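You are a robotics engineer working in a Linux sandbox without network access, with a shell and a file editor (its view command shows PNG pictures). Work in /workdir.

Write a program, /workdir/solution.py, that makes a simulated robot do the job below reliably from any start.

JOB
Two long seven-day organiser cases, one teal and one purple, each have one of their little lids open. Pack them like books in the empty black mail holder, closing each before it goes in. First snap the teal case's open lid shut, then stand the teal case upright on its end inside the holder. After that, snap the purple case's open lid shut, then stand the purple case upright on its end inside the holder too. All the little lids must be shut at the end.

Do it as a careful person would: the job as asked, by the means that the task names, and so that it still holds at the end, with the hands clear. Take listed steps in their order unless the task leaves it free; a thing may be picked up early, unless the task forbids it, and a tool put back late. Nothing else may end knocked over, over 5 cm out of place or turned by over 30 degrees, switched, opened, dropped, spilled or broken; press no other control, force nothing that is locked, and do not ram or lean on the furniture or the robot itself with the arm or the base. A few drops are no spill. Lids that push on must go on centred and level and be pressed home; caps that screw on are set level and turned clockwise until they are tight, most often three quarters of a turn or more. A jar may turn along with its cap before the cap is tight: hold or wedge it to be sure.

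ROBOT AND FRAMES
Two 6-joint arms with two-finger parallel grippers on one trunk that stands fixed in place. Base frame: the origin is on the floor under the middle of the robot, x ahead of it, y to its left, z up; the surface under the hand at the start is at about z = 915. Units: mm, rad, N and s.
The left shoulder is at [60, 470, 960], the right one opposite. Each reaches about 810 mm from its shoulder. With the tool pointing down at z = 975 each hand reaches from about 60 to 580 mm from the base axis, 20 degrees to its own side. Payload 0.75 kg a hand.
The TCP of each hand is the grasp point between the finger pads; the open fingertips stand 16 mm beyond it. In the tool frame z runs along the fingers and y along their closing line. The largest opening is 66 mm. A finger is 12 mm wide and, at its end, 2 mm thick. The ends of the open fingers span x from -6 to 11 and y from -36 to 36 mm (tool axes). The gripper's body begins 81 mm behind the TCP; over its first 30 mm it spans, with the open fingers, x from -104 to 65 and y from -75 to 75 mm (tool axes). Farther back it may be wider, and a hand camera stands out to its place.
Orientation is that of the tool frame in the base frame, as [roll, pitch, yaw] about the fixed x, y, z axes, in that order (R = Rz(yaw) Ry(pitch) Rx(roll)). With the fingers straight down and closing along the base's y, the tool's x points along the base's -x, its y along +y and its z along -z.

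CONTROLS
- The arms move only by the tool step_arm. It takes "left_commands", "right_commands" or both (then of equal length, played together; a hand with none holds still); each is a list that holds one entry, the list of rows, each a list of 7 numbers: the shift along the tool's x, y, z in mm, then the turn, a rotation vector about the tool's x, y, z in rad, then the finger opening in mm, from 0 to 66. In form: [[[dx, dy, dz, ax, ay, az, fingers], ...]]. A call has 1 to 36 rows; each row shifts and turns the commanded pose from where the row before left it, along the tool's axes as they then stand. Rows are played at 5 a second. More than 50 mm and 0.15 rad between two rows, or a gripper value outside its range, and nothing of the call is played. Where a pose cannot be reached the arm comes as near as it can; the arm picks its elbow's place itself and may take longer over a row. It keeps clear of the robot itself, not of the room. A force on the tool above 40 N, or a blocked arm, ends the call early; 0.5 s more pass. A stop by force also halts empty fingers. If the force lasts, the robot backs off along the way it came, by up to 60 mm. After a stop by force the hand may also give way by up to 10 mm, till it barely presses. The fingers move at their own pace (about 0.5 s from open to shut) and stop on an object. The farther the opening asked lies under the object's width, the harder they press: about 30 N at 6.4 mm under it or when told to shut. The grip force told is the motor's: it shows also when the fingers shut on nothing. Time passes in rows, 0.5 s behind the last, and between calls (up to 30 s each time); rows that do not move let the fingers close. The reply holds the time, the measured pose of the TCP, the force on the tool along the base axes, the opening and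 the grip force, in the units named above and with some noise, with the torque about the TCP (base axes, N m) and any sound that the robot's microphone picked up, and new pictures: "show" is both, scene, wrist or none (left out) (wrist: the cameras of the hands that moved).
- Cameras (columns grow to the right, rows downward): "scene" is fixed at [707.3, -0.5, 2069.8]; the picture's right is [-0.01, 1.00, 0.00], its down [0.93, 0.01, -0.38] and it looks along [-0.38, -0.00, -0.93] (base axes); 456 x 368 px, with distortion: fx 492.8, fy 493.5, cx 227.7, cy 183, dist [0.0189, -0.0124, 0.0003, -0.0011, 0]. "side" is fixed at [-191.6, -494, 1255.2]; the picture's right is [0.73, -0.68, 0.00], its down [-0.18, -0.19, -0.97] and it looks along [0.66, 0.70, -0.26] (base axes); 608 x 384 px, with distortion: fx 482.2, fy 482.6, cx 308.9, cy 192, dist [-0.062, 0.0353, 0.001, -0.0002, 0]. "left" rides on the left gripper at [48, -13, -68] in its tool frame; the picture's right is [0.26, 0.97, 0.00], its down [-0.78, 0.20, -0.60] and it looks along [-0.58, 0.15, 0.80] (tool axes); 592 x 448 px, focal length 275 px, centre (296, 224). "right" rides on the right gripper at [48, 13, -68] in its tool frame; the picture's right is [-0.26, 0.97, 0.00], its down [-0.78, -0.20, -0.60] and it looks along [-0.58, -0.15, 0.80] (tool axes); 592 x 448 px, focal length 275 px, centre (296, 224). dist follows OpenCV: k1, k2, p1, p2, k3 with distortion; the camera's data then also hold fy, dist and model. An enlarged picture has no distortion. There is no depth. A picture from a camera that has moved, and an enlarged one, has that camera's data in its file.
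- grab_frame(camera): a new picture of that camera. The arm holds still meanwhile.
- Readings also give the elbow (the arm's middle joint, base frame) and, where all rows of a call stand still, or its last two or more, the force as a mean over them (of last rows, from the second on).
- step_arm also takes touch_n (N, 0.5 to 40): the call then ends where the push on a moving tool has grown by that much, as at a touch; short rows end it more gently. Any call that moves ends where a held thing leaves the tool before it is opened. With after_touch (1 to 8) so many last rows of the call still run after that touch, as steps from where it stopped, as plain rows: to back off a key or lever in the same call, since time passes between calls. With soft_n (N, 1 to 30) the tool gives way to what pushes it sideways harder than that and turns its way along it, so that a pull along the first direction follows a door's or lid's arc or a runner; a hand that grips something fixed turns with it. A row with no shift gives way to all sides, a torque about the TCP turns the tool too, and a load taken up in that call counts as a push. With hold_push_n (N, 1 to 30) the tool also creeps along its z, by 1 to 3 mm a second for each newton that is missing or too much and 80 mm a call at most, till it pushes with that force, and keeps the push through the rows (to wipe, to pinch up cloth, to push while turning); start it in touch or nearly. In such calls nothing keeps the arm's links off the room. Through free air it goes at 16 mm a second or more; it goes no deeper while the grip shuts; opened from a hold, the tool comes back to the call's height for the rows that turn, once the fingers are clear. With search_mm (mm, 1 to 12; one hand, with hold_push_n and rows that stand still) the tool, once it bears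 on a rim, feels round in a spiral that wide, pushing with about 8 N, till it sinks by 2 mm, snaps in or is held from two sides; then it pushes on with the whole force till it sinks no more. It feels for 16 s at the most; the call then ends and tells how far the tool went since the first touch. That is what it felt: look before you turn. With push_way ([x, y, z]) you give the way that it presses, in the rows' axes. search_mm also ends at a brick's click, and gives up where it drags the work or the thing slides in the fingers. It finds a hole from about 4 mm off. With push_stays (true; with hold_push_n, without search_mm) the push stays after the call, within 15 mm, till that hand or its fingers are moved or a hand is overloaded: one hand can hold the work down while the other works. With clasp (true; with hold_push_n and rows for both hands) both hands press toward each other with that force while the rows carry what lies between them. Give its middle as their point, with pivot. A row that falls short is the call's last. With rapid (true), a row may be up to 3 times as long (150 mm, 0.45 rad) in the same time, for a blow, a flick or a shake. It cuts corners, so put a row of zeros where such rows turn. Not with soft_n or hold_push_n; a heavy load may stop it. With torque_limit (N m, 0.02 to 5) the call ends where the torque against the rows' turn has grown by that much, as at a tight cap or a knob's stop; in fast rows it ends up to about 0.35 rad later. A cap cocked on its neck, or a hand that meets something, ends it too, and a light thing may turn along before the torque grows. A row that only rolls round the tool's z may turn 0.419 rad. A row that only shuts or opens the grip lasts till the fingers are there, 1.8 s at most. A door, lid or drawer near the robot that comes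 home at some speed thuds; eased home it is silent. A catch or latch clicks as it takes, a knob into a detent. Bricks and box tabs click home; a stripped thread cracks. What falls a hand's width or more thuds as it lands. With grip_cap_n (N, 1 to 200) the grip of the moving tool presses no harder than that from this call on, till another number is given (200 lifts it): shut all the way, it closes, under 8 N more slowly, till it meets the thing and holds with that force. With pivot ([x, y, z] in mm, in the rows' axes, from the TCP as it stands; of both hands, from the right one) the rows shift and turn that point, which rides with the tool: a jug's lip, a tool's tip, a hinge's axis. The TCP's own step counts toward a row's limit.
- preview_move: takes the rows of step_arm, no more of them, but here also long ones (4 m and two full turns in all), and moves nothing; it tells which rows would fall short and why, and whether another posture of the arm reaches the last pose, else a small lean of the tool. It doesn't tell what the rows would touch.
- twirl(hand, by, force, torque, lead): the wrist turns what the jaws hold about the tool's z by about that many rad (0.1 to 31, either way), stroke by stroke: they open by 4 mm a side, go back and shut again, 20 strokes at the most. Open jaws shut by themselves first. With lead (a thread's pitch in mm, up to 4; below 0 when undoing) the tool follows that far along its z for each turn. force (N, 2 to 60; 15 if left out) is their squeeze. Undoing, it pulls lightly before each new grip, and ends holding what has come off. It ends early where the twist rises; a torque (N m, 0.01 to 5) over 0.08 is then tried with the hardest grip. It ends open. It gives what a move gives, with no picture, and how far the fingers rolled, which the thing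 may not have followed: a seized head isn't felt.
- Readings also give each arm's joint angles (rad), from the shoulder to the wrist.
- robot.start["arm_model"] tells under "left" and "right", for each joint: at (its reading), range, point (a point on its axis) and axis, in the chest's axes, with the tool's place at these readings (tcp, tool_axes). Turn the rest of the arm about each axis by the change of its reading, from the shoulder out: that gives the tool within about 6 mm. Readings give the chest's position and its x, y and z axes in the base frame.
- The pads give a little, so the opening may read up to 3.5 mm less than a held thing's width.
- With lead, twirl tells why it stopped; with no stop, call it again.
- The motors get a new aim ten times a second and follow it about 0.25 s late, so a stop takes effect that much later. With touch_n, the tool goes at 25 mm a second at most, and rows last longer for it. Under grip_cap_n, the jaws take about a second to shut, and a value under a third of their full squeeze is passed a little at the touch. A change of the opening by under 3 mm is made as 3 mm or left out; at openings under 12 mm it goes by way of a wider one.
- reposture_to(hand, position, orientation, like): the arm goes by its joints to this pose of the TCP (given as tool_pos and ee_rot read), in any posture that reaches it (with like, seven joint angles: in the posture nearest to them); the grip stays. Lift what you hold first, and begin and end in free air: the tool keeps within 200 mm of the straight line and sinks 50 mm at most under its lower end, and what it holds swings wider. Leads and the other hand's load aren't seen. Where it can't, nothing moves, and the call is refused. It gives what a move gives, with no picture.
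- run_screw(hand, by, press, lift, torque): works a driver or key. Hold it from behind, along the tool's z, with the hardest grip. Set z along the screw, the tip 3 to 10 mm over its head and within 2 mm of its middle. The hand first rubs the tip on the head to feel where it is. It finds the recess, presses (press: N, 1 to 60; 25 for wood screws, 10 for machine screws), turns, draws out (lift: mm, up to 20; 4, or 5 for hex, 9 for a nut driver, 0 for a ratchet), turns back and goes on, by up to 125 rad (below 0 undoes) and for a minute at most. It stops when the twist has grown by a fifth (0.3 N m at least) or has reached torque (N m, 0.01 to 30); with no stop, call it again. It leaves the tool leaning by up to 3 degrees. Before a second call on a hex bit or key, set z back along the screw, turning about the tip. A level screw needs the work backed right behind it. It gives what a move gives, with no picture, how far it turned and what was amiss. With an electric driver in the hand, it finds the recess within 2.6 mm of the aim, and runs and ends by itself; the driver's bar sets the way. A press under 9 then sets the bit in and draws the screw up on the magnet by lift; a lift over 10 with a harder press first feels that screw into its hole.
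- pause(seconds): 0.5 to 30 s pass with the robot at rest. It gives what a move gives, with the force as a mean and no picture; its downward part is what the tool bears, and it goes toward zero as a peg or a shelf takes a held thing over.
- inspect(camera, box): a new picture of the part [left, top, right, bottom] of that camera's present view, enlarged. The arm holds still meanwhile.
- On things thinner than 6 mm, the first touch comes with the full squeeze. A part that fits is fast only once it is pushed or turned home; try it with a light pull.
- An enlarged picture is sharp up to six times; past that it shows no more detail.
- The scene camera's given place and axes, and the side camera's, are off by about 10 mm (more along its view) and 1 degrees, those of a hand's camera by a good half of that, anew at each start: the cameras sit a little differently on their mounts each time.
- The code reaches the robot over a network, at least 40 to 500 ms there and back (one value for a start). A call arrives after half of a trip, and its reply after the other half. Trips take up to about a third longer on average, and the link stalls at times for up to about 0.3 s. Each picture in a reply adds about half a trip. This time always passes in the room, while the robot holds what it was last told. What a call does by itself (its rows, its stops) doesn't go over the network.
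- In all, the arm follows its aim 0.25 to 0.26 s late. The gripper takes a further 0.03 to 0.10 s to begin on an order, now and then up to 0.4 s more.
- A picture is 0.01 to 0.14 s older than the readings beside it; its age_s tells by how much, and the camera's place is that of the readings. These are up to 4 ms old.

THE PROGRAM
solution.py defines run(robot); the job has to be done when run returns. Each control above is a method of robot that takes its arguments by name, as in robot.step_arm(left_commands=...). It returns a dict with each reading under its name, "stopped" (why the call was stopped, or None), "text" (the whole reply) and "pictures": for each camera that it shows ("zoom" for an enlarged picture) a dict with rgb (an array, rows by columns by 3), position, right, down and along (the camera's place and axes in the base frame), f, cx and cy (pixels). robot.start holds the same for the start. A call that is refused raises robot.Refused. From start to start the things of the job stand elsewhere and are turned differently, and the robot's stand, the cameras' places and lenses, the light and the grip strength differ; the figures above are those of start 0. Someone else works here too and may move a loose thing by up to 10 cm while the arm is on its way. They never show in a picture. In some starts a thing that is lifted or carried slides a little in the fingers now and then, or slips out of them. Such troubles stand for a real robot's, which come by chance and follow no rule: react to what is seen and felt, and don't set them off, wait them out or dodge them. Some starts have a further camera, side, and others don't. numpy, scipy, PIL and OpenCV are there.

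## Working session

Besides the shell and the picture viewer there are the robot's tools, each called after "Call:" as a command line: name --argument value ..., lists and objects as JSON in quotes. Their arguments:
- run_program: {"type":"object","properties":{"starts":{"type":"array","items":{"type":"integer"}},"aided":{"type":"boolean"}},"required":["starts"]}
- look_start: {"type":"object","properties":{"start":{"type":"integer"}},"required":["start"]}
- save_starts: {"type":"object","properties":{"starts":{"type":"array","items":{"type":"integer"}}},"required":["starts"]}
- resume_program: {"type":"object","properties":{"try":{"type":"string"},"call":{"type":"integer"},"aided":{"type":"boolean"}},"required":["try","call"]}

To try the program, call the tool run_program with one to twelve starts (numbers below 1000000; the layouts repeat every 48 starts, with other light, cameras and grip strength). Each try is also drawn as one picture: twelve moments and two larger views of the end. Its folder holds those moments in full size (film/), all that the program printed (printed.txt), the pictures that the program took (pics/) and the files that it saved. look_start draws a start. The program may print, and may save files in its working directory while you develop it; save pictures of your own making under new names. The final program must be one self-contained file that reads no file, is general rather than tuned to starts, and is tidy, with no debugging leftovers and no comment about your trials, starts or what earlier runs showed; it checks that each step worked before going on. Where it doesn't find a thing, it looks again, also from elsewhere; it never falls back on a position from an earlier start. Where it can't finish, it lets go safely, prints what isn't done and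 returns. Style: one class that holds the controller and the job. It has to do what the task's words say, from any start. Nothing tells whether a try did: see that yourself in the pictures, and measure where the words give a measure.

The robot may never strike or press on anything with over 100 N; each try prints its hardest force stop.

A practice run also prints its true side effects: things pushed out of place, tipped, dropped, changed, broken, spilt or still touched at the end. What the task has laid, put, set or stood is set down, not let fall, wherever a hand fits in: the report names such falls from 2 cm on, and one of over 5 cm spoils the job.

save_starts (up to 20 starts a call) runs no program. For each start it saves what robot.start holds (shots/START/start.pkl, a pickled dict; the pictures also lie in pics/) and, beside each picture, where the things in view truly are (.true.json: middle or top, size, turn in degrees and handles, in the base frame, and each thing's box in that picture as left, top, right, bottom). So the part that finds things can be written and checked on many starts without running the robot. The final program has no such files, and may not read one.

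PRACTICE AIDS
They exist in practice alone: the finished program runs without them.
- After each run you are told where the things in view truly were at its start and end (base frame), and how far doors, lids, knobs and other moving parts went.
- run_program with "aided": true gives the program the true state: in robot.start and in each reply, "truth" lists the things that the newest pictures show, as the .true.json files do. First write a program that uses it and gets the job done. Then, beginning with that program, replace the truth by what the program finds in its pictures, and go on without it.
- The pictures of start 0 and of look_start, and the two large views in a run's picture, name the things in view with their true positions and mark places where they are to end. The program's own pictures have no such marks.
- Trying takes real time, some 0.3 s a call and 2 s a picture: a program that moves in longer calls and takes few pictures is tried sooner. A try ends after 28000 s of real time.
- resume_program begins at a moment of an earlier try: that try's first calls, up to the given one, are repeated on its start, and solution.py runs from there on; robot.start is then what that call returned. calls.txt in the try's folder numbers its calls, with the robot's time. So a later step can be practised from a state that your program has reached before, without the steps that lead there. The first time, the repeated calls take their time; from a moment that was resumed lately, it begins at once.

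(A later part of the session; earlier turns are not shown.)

```bash
cd /workdir && sed -n 860,1345p solution.py
```

```text
        alike = np.einsum("...ij,ij", T[..., :3, :3], S[:3, :3]) > 2.96
        risk += 2 * (alike & (np.linalg.norm(T[..., :3, 3] - S[:3, 3], axis=-1) < 25)).any(1)
    return risk


# For each face of a case that may be on top: the grasp's place across it, its height, and that of a level hand.
GRIPS = ((-4, 24, 26), (17, 2, 4), (0, -1, -6), (-15, 8, 8))
GRIP_WIDTHS = (48, 31, 48, 31)


def grasp_choices(side, face, leans, alongs):
    """Grasps from a face of a case that clear it with the palm, their top ends, and what each adds to the risk.
    A grasp lies 'along' from the middle towards the end (+-1) that is to be on top, and leans towards it."""
    end, roll, lean, along = grid((1, -1), (0, np.pi), np.array(leans) * DEG, alongs)
    across, steep, level = GRIPS[face]
    spot = np.c_[end * along, 0 * end + across, steep + (level - steep) * np.sin(lean) ** 2]
    G = pose(turn(0, face * np.pi / 2)) @ pose(turn(1, end * lean) @ turn(2, roll) @ DOWN, spot) @ shift(-3)
    palm = palm_balls(side)
    risk = risk_of(gaps(apply(G, palm[:, :3]), palm[:, 3], case_solid(np.eye(4))))
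    ok = (risk < 1) & ((along > 0) | (end > 0))
    return G[ok], end[ok], (risk + 0.1 * (along / 100) ** 2 + 0.1 * np.sin(lean) ** 2)[ok]


def pick_path(T):
    """Poses of an approach and a lift for grasps T; a case is lifted higher out of the holder."""
    lift = np.where(T[..., 2, 3] > COUNTER_Z + RIM, RIM + 20, 50)
    return np.stack([T @ shift(z=-55), T, shift(z=lift) @ T], -3)


def standing_pose(end, facing, x, y):
    """A case on its end on the holder's floor, its underside facing the given way, centred on (x, y)."""
    end, facing, x, y = np.broadcast_arrays(end, facing, x, y)
    R = turn(2, facing) @ turn(0, (end < 0) * np.pi) @ turn(1, -np.pi / 2)
    section = CASE_SECTION @ R[..., :2, 1:].swapaxes(-1, -2)
    middle = (section.max(-2) + section.min(-2)) / 2
    return pose(R, np.stack([x - middle[..., 0], y - middle[..., 1], np.full(x.shape, FLOOR + CASE_END)], -1))


def entry_path(K, tilt):
    """A case's poses, in the holder's frame, from above the rim down to the standing poses K. It starts
    tilted along the holder by 'tilt', with its foot kept off the end wall, and straightens as it sinks.
    Its last two poses are so near the front wall that it has no room to topple."""
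    rim = RIM - FLOOR
    lift = np.array([rim + 32, rim + 18, rim - 5, rim - 35, rim - 65, 15, 15, 0])
    angle = np.asarray(tilt)[..., None] * np.array([1, 1, 0.85, 0.6, 0.3, 0, 0, 0])
    way = np.sign(tilt)[..., None]
    x, y, _ = np.moveaxis(apply(K, CASE_POINTS[:6]), -1, 0)
    middle, half = (x.max(-1) + x.min(-1))[..., None] / 2, np.ptp(x, axis=-1)[..., None] / 2
    spare = np.maximum(y.min(-1) + HOLDER_SIDE - WALL - 6, 0)[..., None] * (np.arange(8) > 5)
    lift = lift + half * np.abs(np.sin(angle))
    reach = way * middle + np.maximum(rim - lift, 0) * np.abs(np.tan(angle)) + half / np.cos(angle)
    back = np.maximum(reach - np.maximum(HOLDER_END - WALL - 14, way * middle + half), 0)
    back[..., :2] = back[..., 2:3]
    return (shift(middle - way * back, -spare, FLOOR + lift) @ pose(turn(1, angle))
            @ shift(-middle, 0, -FLOOR) @ K[..., None, :, :])


def fit_risk(path, world):
    """Risk that a case on paths (paths, poses, 4, 4) meets the holder's walls or topples a case standing in it."""
    P = apply(path, CASE_POINTS)
    return risk_of(gaps(P, 0, holder_walls(world.H, 15)).min(1) + 2) + risk_of(gaps(P, 0, world.standing).min(1)) ** 1.5


def place_risk(arm, G, path, world):
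    """Risk of taking a case, held at G, along paths (paths, poses, 4, 4) into the holder and backing off."""
    T = path @ G[..., None, :, :]
    risk = path_risk(arm, np.concatenate([T, T[:, -1:] @ shift(z=-45)], 1), WIDE_OPEN - 2, world)
    ok = np.isfinite(risk)
    risk[ok] += fit_risk(path[ok, :-2], world)
    return risk


def placings(arm, G, end, slots, world):
    """For each grasp, the least risky way to stand the case at one of the slots: risks and the case's paths."""
    g, facing, slot, y = grid(np.arange(len(G)), np.arange(-180, 180, 10) * DEG, np.arange(len(slots)), (0, -7))
    K = standing_pose(end[g], facing, np.array(list(slots))[slot], y)
    bias = 0.3 * np.cos(facing) ** 2 + np.array(list(slots.values()))[slot]
    ok = leeway(joints_for(arm, world.H @ K @ G[g])) > 0.03
    g, K, bias = g[ok], K[ok], bias[ok]
    last = (world.H @ K)[:, None]
    first = path_risk(arm, last @ G[g][:, None], WIDE_OPEN - 2, world) + fit_risk(last, world) + bias
    order = np.argsort(first, kind="stable")[:(first < 12).sum()]
    keep = np.concatenate([order[g[order] == k][:10] for k in range(len(G))])
    i, tilt = grid(keep, np.array([0, -15, 15, -30, 30, -45, 45]) * DEG)
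    paths = world.H @ entry_path(K[i], tilt)
    risks = place_risk(arm, G[g[i]], paths, world) + bias[i] + 0.8 * np.abs(tilt)
    risk, path = np.full(len(G), np.inf), np.zeros((len(G),) + paths.shape[1:])
    for j in np.argsort(-risks):
        risk[g[i[j]]], path[g[i[j]]] = risks[j], paths[j]
    return risk, path


STEEP, ALONGS = (-30, -15, 0, 15, 30, 45), (34, 68, 102)
LEANS = STEEP + (60, 75, 90, 97, 105, 112)
SLOTS = (-62, -35, -5, 25, 58)
DETOUR, TOO_RISKY = 1.0, 60.0


def lying_places(face, world):
    """Poses in which a case can lie on the counter, clear of everything, at most a little over an edge."""
    x, y, yaw = grid(np.arange(-40, 300, 20), np.arange(-290, -30, 15), np.arange(-180, 180, 15) * DEG)
    K = pose(turn(2, yaw), np.stack([x, y, 0 * x], -1)) @ RESTS[face]
    P = apply(K, CASE_POINTS)[..., :2]
    over = np.maximum(np.subtract(COUNTER_FROM, P), P - COUNTER_TO).max((1, 2))
    K = world.room @ K[over < 50]
    return K[gaps(apply(K, CASE_POINTS), 0, world.fixed + world.holder + world.lying) > 25]


def pick_table(arm, places, G, world):
    """The risk of each grasp G (columns) on a case at each of the places (rows)."""
    T = (places[:, None] @ G).reshape(-1, 4, 4)
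    return path_risk(arm, pick_path(T), WIDE_OPEN, world).reshape(len(places), len(G))


def plan_relocation(arms, face, starts, goals, goal_risk, world):
    """For a case at each of the starts, the best way to lay it down at one of the goals."""
    plans = [Record(risk=np.inf) for _ in starts]
    for arm in arms:
        G, _, risk = grasp_choices(arm.side, face, STEEP, (0, *ALONGS))
        take = risk + pick_table(arm, starts, G, world)
        useful = np.argsort(take.min(0))[:40]
        G, take = G[useful], take[:, useful]
        leave = goal_risk[:, None] + pick_table(arm, goals, G, world) + DETOUR
        q = joints_for(arm, goals[:, None] @ G)
        for i, K in enumerate(starts):
            total = take[i] + leave + 0.08 * np.nan_to_num(np.abs(q - joints_for(arm, K @ G)).sum(-1))
            goal, g = np.unravel_index(total.argmin(), total.shape)
            if total[goal, g] < plans[i].risk:
                plans[i] = Record(risk=total[goal, g], arm=arm, grasp=G[g], goal=goals[goal], path=None)
    return plans


def plan_removal(arms, face, K, world):
    """A grasp from that face on the case at K, and a goal for it anywhere on the counter."""
    places = lying_places(face, world)
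    places = places[::len(places) // 200 + 1]
    return plan_relocation(arms, face, K[None], places, np.zeros(len(places)), world)[0]


def onward_risks(arm, G, risks, limit, places, world):
    """For a case at each of the places, the least risk of taking it into the holder by one of the grasps G."""
    least, useful = np.full(len(places), np.inf), 0
    for j in np.argsort(risks):
        if risks[j] < limit and useful < 8:
            picks = pick_table(arm, places, G[j][None], world)[:, 0]
            least, useful = np.minimum(least, risks[j] + picks), useful + (picks < 3).any()
    return least


def plan_standing(arms, face, K, slots, world):
    """The next step for the case at K: either a grasp from that face and a path into the holder, or, where
    that is less risky, a grasp and a goal on the counter from which it can be taken better."""
    best, options = Record(risk=np.inf), []
    for arm in arms:
        G, end, risk = grasp_choices(arm.side, face, LEANS, ALONGS)
        placing, paths = placings(arm, G, end, slots, world)
        risk = risk + placing
        total = risk + pick_table(arm, K[None], G, world)[0]
        options.append((arm, G, risk))
        j = total.argmin()
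        if total[j] < best.risk:
            best = Record(risk=total[j], arm=arm, grasp=G[j], goal=None, path=paths[j])
    places = lying_places(face, world)
    risk = np.min([onward_risks(*option, min(best.risk - 1.5 * DETOUR, TOO_RISKY), places, world)
                   for option in options], 0)
    top = np.argsort(risk)[:200]
    if not len(top) or best.risk <= risk[top[0]] + DETOUR:
        return best
    best = safest([best] + plan_relocation(arms, face, K[None], places[top], risk[top], world))
    if best.risk <= risk[top[0]] + 4 * DETOUR:
        return best
    stops = places[np.linspace(0, len(places) - 1, 90).astype(int)]
    onward = np.array([plan.risk for plan in plan_relocation(arms, face, stops, places[top], risk[top], world)])
    return safest([best] + plan_relocation(arms, face, K[None], stops, onward, world))


def slot_costs(arms, K, world):
    """For each slot, the risk that a case standing there leaves for the next one, which lies at K."""
    costs = []
    for x in SLOTS:
        then = Record(**{**vars(world), "lying": [], "standing": [box((x - 29, -26, 0), (x + 29, 26, 242), world.H)]})
        free = {other: 0 for other in SLOTS if abs(other - x) > 55}
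        costs.append(min(plan_standing(arms, face_up(K), K, free, then).risk, TOO_RISKY / 2))
    return dict(zip(SLOTS, np.subtract(costs, min(costs))))


def stroke_poses(paths):
    """Poses of the shut hand, in many attitudes, in which its lowest point follows one of the paths."""
    path, back, along, yaw = grid(np.arange(len(paths)), np.arange(-30, 46, 15) * DEG, np.arange(-45, 46, 15) * DEG,
                                  np.arange(0, 360, 30) * DEG)
    R = turn(0, -back) @ turn(1, along) @ turn(2, yaw) @ DOWN
    corners = TIP_CORNERS @ R.swapaxes(-1, -2)
    weights = np.exp(-corners[..., 2:] / 0.7)
    return pose(R[:, None], np.array(paths)[path] - (weights * corners).sum(1)[:, None] / weights.sum(1)[:, None])


def finger_risk(G, boxes):
    """Risk that the shut fingers brush the boxes on paths G."""
    fingers = finger_balls(0)
    return risk_of(gaps(apply(G, fingers[:, :3]), fingers[:, 3], boxes).min(1) + 8)


def best_stroke(arms, K, G, cost, world):
    """The least risky of the strokes G on a case at K: an arm and its poses in the case's frame."""
    cost = cost + 3 * (1 + G[:, 0, 2, 2])      # a leaning hand yields sideways as it presses
    plans = []
    for arm in arms:
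        risk = cost + path_risk(arm, K @ G, 0, world) + path_risk(arm, K @ G[:, :1], WIDE_OPEN, world)
        plans.append(Record(risk=risk.min(), arm=arm, path=G[risk.argmin()]))
    return safest(plans)


def plan_closing(arms, K, lids, world):
    """A stroke that ends on the front of the first open lid; it starts behind the lid if that stands up."""
    i = min(lids)
    if lids[i] > 15 * DEG:
        paths = [[(y, 112), (y, 62), (15, 60), (0, 56), (-8, 48), (-12, 40), (-15, 35)] for y in (30, 42, 54)]
    else:
        paths = [[(-15, 112), (-15, 62), (-15, 35)]]
    G = stroke_poses([[(LID_PITCH * (i - 3), y, z) for y, z in path] for path in paths])
    forwards, others = -G[:, 0, 1, 2], tab_boxes(lids)[:i] + tab_boxes(lids)[i + 1:]
    G[:, -1, 1, 3] += 8 * forwards      # a hand that points forwards would tip the case sooner
    cost = (4 * np.maximum(-forwards, 0) + 0.2 * G[:, 0, 1, 0] ** 2 + 0.1 * G[:, 0, 0, 0] * np.sign(i - 3)
            + finger_risk(G[:, :2], case_solid(np.eye(4), lids)) + finger_risk(shift(z=-7) @ G[:, -1:], others))
    return best_stroke(arms, K, G, cost, world)


def plan_righting(arms, K, lids, world):
    """A stroke across the top of a case that lies on its side, from its lids towards its underside."""
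    rest = RESTS[face_up(K)]
    way = -np.sign(rest[1, 2])
    G = stroke_poses([[(x, -75 * way, 112), (x, -75 * way, 73), (x, -75 * way, 38), (x, 10 * way, 38)]
                      for x in LID_PITCH * np.arange(-2.5, 3)])
    beside_lid = np.min([np.abs(G[:, -1, 0, 3] - LID_PITCH * (i - 3)) for i in lids], 0)
    cost = finger_risk(G[:, :3], case_solid(rest, lids)) + risk_of(beside_lid - 30) + (G[:, -1, 0, 3] / 100) ** 2
    plan = best_stroke(arms, K @ inv(rest), G, cost, world)
    return Record(risk=plan.risk, arm=plan.arm, path=inv(rest) @ plan.path)


def awkwardness(arms, K, lids, world):
    """The least risk in shutting the open lids of a case at K and in picking it up."""
    picks = []
    for arm in arms:
        G, _, risk = grasp_choices(arm.side, 0, STEEP, (0, *ALONGS))
        picks.append((risk + pick_table(arm, K[None], G, world)[0]).min())
    return min(picks) + (plan_closing(arms, K, lids, world).risk if lids else 0)


def plan_dragging(arms, K, lids, world):
    """A stroke that draws a case along the counter to a less awkward place; None if that isn't worth it."""
    best, limit = None, min(awkwardness(arms, K, lids, world), TOO_RISKY) - 2 * DETOUR
    outline = apply(K, CASE_POINTS * (1, 1, 0) + (0, 0, 14))
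    for length, heading in product((30, 45, 60, 80), np.arange(0, 360, 20) * DEG):
        way = length * np.array([np.cos(heading), np.sin(heading), 0])
        goal, swept = K @ shift(*way), outline + np.linspace(0, 1, 6)[:, None, None] * (K[:3, :3] @ way)
        clear = gaps(swept, 0, world.fixed + world.holder)
        toll = length / 100 + risk_of(gaps(swept[1:], 0, world.lying).min() + 13)     # the other case may be nudged
        if limit < toll + 1 or clear.min() < min(clear[0] - 1, 12):
            continue
        if not on_counter((inv(world.room) @ goal)[:2, 3], (60, 70, 70, 70)):
            continue
        risk = toll + awkwardness(arms, goal, lids, world)
        if risk < limit:
            spots = [np.array([LID_PITCH * (i - 3), -6 * np.sin(heading), 28]) for i in range(1, 6) if i not in lids]
            G = stroke_poses([[spot + (0, 0, 84), spot + (0, 0, 34), spot + (0, 0, 7), spot + way,
                               spot + way + (0, 0, 84)] for spot in spots])
            cost = finger_risk(shift(z=-7) @ G[:, 1:3], tab_boxes(lids)) + (G[:, 2, 0, 3] / 150) ** 2
            plan = best_stroke(arms, K, G, cost, world)
            if risk + plan.risk < limit:
                best, limit = Record(arm=plan.arm, path=plan.path[:3], way=K[:3, :3] @ way), risk + plan.risk
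    return best


def plan_overlook(arm, lens, spot, world):
    """The least risky pose from which a hand's camera has a good view of a spot."""
    x, y, z, pitch, yaw = grid((-80, 0, 80, 160), (-110, -170, -230), (170, 230, 290), np.array([0, 30, 60]) * DEG,
                               np.arange(0, 360, 30) * DEG)
    T = world.room @ pose(turn(2, yaw) @ turn(1, -pitch) @ DOWN, np.c_[x, y, z])
    X = apply(inv(T @ lens), spot)
    risk = path_risk(arm, T[:, None], WIDE_OPEN, world) + 4 * np.arccos(X[:, 2] / np.linalg.norm(X, axis=1)) ** 2
    return Record(risk=risk.min(), arm=arm, pose=T[risk.argmin()])


def clearances(arm, q, load, world):
    """How far postures q keep the arm, and a case held at 'load' in the tool frame, from everything."""
    solid = world.fixed + world.holder + world.standing + world.lying + [world.counter] + arm.avoid
    T, corners = forward(arm.side, q)
    palm = palm_balls(arm.side)[:-3]
    least = np.minimum(gaps(*arm_balls(arm.side, q, arm.opening, arm.skew), solid),
                       gaps_to_own_arm(apply(T, palm[:, :3]), palm[:, 3], corners) + 18)
    if load is not None:
        P = apply(T @ arm.skew @ load, CASE_POINTS)
        least = np.minimum(least, np.minimum(gaps(P, 0, solid), gaps_to_own_arm(P, 0, corners)))
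    return least


JOINT_REACH = np.array([500, 450, 400, 220, 280, 150])     # about how far a joint's turn moves things, per rad


def joint_line(a, b, step):
    n = int(np.linalg.norm((b - a) * JOINT_REACH) / step) + 1
    return a + np.linspace(0, 1, n + 1)[1:, None] * (b - a)


def swing_clearances(T, load, world):
    """How far a case held by hands at T stays from the holder and what stands in it, should it swing down a bit."""
    (x, _, z), down = load[:3, 3], -T[:, 2, :3]
    swing = np.clip(np.arctan2(z * down[:, 0] - x * down[:, 2], x * down[:, 0] + z * down[:, 2]), -35 * DEG, 35 * DEG)
    K = T[:, None] @ pose(turn(1, swing[:, None] * (0, 0.5, 1))) @ load
    return gaps(apply(K, CASE_POINTS.reshape(-1, 6, 3)[::2].reshape(-1, 3)), 0, world.holder + world.standing).min(1)


def travel_toll(arm, q, load, world):
    """What it costs to pass through postures q, and their clearances."""
    clear = clearances(arm, q, load, world)
    toll = 1 + np.exp(np.minimum((22 - clear) / 5, 12))
    toll += np.clip(-gaps(*arm_balls(arm.side, q, 0, arm.skew), UNSEEN) / 10, 0, 10)
    if load is not None:
        T = forward(arm.side, q)[0] @ arm.skew
        middle = (inv(world.room) @ T @ load)[:, :3, 3]
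        inside = np.minimum(middle[:, :2] - COUNTER_FROM, COUNTER_TO - middle[:, :2]).min(1)
        toll += np.clip((50 - inside) / 25, 0, 6) + middle[:, 2] / 200      # should it slip, the counter is to catch it
        toll += np.exp((35 - np.maximum(swing_clearances(T, load, world), 0)) / 9)
    return toll, clear


def zigzag(arm, poses):
    """Poses that lead through the given ones with shoulder and elbow turning the same way, by turns up and down."""
    q = joints_for(arm, np.array(poses))
    for a, b in zip(q, q[1:]):
        line = np.linspace(a, b, int(abs(b[2] - a[2]) / 0.03) + 2)
        for before, after in zip(line, line[1:]):
            peak = np.r_[after[0], np.minimum(before, after)[1:3] - 0.005, after[3:]]
            T, corners = forward(arm.side, np.array([peak, after]))
            yield shift(*corners[3][0] - corners[3][1]) @ T[1] @ arm.skew
            yield T[1] @ arm.skew


def stopovers(arm, way, rng):
    """Postures that a better way may lead through: behind the ends of this one, above it and all round it."""
    ends = forward(arm.side, way[[0, -1]])[0]
    along = rng.choice(np.vstack([joint_line(a, b, 20) for a, b in zip(way, way[1:])]), 150)
    scatter = rng.normal(0, (0.3, 0.3, 0.3, 0.5, 0.4, 0.5), along.shape) * rng.random((len(along), 1))
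    poses = [[T @ shift(z=-d) for T in ends for d in (25, 60, 110)]]
    poses += [shift(z=np.array([25, 60, 110, 170, 240, 320])) @ T for T in ends]
    for T in [*ends] * 25 + [*forward(arm.side, along)[0]]:
        poses += [[nudge(T, rng.normal((0, 0, 200, 0, 0, 0), (90, 90, 110, 0.3, 0.3, 0.3)) * rng.random())]]
    q = np.vstack([inverse(arm.side, np.vstack(poses)), along + scatter])
    return q[leeway(q) > np.clip(leeway(way[0]), 0, 0.05)]


def any_way(start, goal, is_free, rng):
    """Grow a tree of free moves from each end till the two meet; the postures on the way, or None."""
    low = np.maximum(np.minimum(start, goal) - 1.2, JOINT_MIN + 0.05)
    high = np.minimum(np.maximum(start, goal) + 1.2, JOINT_MAX - 0.05)
    trees = [[[start]], [[goal]]]      # each holds the chains of postures from its root
    for step in range(1200):
        target, tips = rng.uniform(low, high), {}
        for k in (step % 2, 1 - step % 2):
            chain = trees[k][np.linalg.norm(([c[-1] for c in trees[k]] - target) * JOINT_REACH, axis=1).argmin()]
            line = joint_line(chain[-1], target, 12)[:None if tips else 20]
            free = np.cumprod(is_free(line)).sum()
            if free < min(len(line), 3):
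                break
            target = line[-1] if free == len(line) else line[free - 2]
            tips[k] = chain + [target]
            trees[k].append(tips[k])
            if len(tips) == 2 and free == len(line):
                return np.array(tips[0] + tips[1][-2::-1])
    return None


def plan_travel(arm, start, goal, load, world):
    """Postures from start to goal on a short way that keeps clear of everything; None if there is none."""
    rng = np.random.default_rng(len(world.shunned))
    allowed = min(clearances(arm, np.array([start, goal]), load, world).min() - 3, 6)

    def improved(way):
        q = stopovers(arm, way, rng)
        q = np.vstack([way, q[clearances(arm, q, load, world) > 8]])
        length = np.linalg.norm((q[:, None] - q) * JOINT_REACH, axis=-1)
        tolls = travel_toll(arm, q, load, world)[0]
        cost = 30 + length * (tolls[:, None] + tolls) / 2 * np.maximum(length / 400, 1)
        tried = np.eye(len(q), dtype=bool)
        best = list(range(len(way)))
        for step in range(151):      # legs are tried only as they come to lie on the cheapest way
            legs = [(a, b) for a, b in zip(best, best[1:]) if not tried[a, b]]
            for a, b in legs:
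                tolls, clear = travel_toll(arm, joint_line(q[a], q[b], 12), load, world)
                cost[a, b] = cost[b, a] = 30 + length[a, b] * tolls.mean() * (1 if clear.min() > allowed else 1e6)
                tried[a, b] = tried[b, a] = True
            known = cost if step < 150 else np.where(tried, cost, np.inf)
            before, best = dijkstra(known, indices=len(way) - 1, return_predecessors=True)[1], [0]
            while best[-1] != len(way) - 1:
                best.append(before[best[-1]])
            if tried[best[:-1], best[1:]].all():
                return q[best]

    def least_clearance(way):
        return min(clearances(arm, joint_line(a, b, 12), load, world).min() for a, b in zip(way, way[1:]))

    way = improved(np.array([start, goal]))
    if least_clearance(way) <= allowed:
        way = any_way(start, goal, lambda q: clearances(arm, q, load, world) > allowed + 2, rng)
        if way is None:
            return None
        way = improved(way)
    for _ in range(3):
        if load is not None or len(way) > 3 or least_clearance(way) < allowed + 12:
            way = improved(way)
    return way


def resting_posture(arm, now, eyes, world):
    """A posture over the robot's own table that is out of the way of the work and of the cameras' view of it."""
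    x, y, z, pitch = grid(np.arange(-40, 200, 40), np.arange(130, 340, 40), (1000, 1060, 1120),
                          np.array([0, 30, 60]) * DEG)
    spots = np.c_[x, y * np.sign(SHOULDER[arm.side][1]), z]
    way = spots - SHOULDER[arm.side]
    q = inverse(arm.side, pose(turn(2, np.arctan2(way[:, 1], way[:, 0])) @ turn(1, np.pi - pitch), spots))
    q = q[leeway(q) > 0.15]
    centres, radii = arm_balls(arm.side, q, WIDE_OPEN, arm.skew)
    work = apply(world.room, np.array([(0, 0, 200), (-80, -40, 100), (0, -230, 0), (200, -100, 0), (0, -150, 200)]))
    cost = travel_toll(arm, q, None, world)[0] + 0.1 * np.abs(q - now).sum(1)
    cost += 5 * np.exp(-gaps(centres, radii, [box((-200, -330, 0), (300, 40, 400), world.room)]) / 60)
    for eye, spot in product(eyes, work):
        line = (spot - eye) / np.linalg.norm(spot - eye)
        beside = (np.linalg.norm(np.cross(centres - eye, line), axis=-1) - radii).min(1)
        cost += 0.5 * np.exp(-np.maximum(beside, 0) / 30)
    return q[cost.argmin()]


# ---------------------------------------------------------------- the job

class Packer:
    """Drives the robot through the job. A step that doesn't go as planned raises RuntimeError."""

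    def __init__(self, robot):
        self.robot, self.now = robot, robot.start
        views = {name: make_view(picture) for name, picture in robot.start["pictures"].items()}
        self.cameras = {name: views[name] for name in ("scene", "side") if name in views}
        self.belief = self.prior = blank_belief()      # as it is now, and as it was before the last look
        for name, view in self.cameras.items():
            assume(self.belief, name, view.T, (8, 8, 8, 0.7, 0.7, 0.7))
        self.arms = [Record(side=side, skew=np.eye(4), jacobian=np.zeros((6, 6)), lead=np.zeros(6), avoid=[],
                            opening=WIDE_OPEN, home=None, seen_at=None, trail=[]) for side in SHOULDER]
        for arm in self.arms:
            arm.lens = inv(self.reading(arm)) @ views[arm.side].T
            arm.fingers = [self.finger_sight(arm, views[arm.side])]
            assume(self.belief, arm.side, np.eye(4), (3, 3, 3, 1.5, 1.5, 4))
            assume(self.belief, arm.side + " lens", arm.lens, (4, 4, 5, 0.4, 0.4, 0.4))
        self.found = []        # the things whose places are known
        self.displaced = []    # those that the last look did not find there
        self.lids = {name: {} for name in ("holder",) + COLOURS}      # the open lids, with their angles
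        self.touched = {}      # the cases that the fingers have been at, with the lids that are yet to snap shut
        self.packed = []       # the cases that stand in the holder
        self.held = None       # the case in the fingers: its colour, the arm, the grasp and the plan
        self.corner = None     # where the holder first stood, once it has been moved
        self.slots = None      # the places along the holder for the first case, with their costs
        self.aim = None        # the pose that a hand last went for
        self.shunned = []      # such poses that led to a setback
        self.setbacks = []     # since the last lid was shut or case packed
        self.silent = []       # the lids that were pressed as hard as can be without a click, once for each time
        self.clicks = 0
        self.surveyed = False  # whether the work has been seen with both arms out of the way
        self.unsure = True     # whether everything has to be looked at before the next step
        self.update(robot.start)

    # ------------------------------------------------------------ where things are

    def update(self, reply):
        """Take in a reply's readings."""
        self.now = reply
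        for arm in self.arms:
            before, arm.jacobian = arm.jacobian, tool_jacobian(arm.side, self.joints(arm))
            carry_over(self.belief, arm.side, arm.jacobian - before)
        self.believe(self.belief)

    def reading(self, arm):
        R = Rotation.from_euler("xyz", self.now[arm.side + "_ee_rot"]).as_matrix()
        return pose(R, self.now[arm.side + "_tool_pos"])

    def joints(self, arm):
        return np.delete(self.now[arm.side + "_joint angles"], 2)

    def width(self, arm):
```

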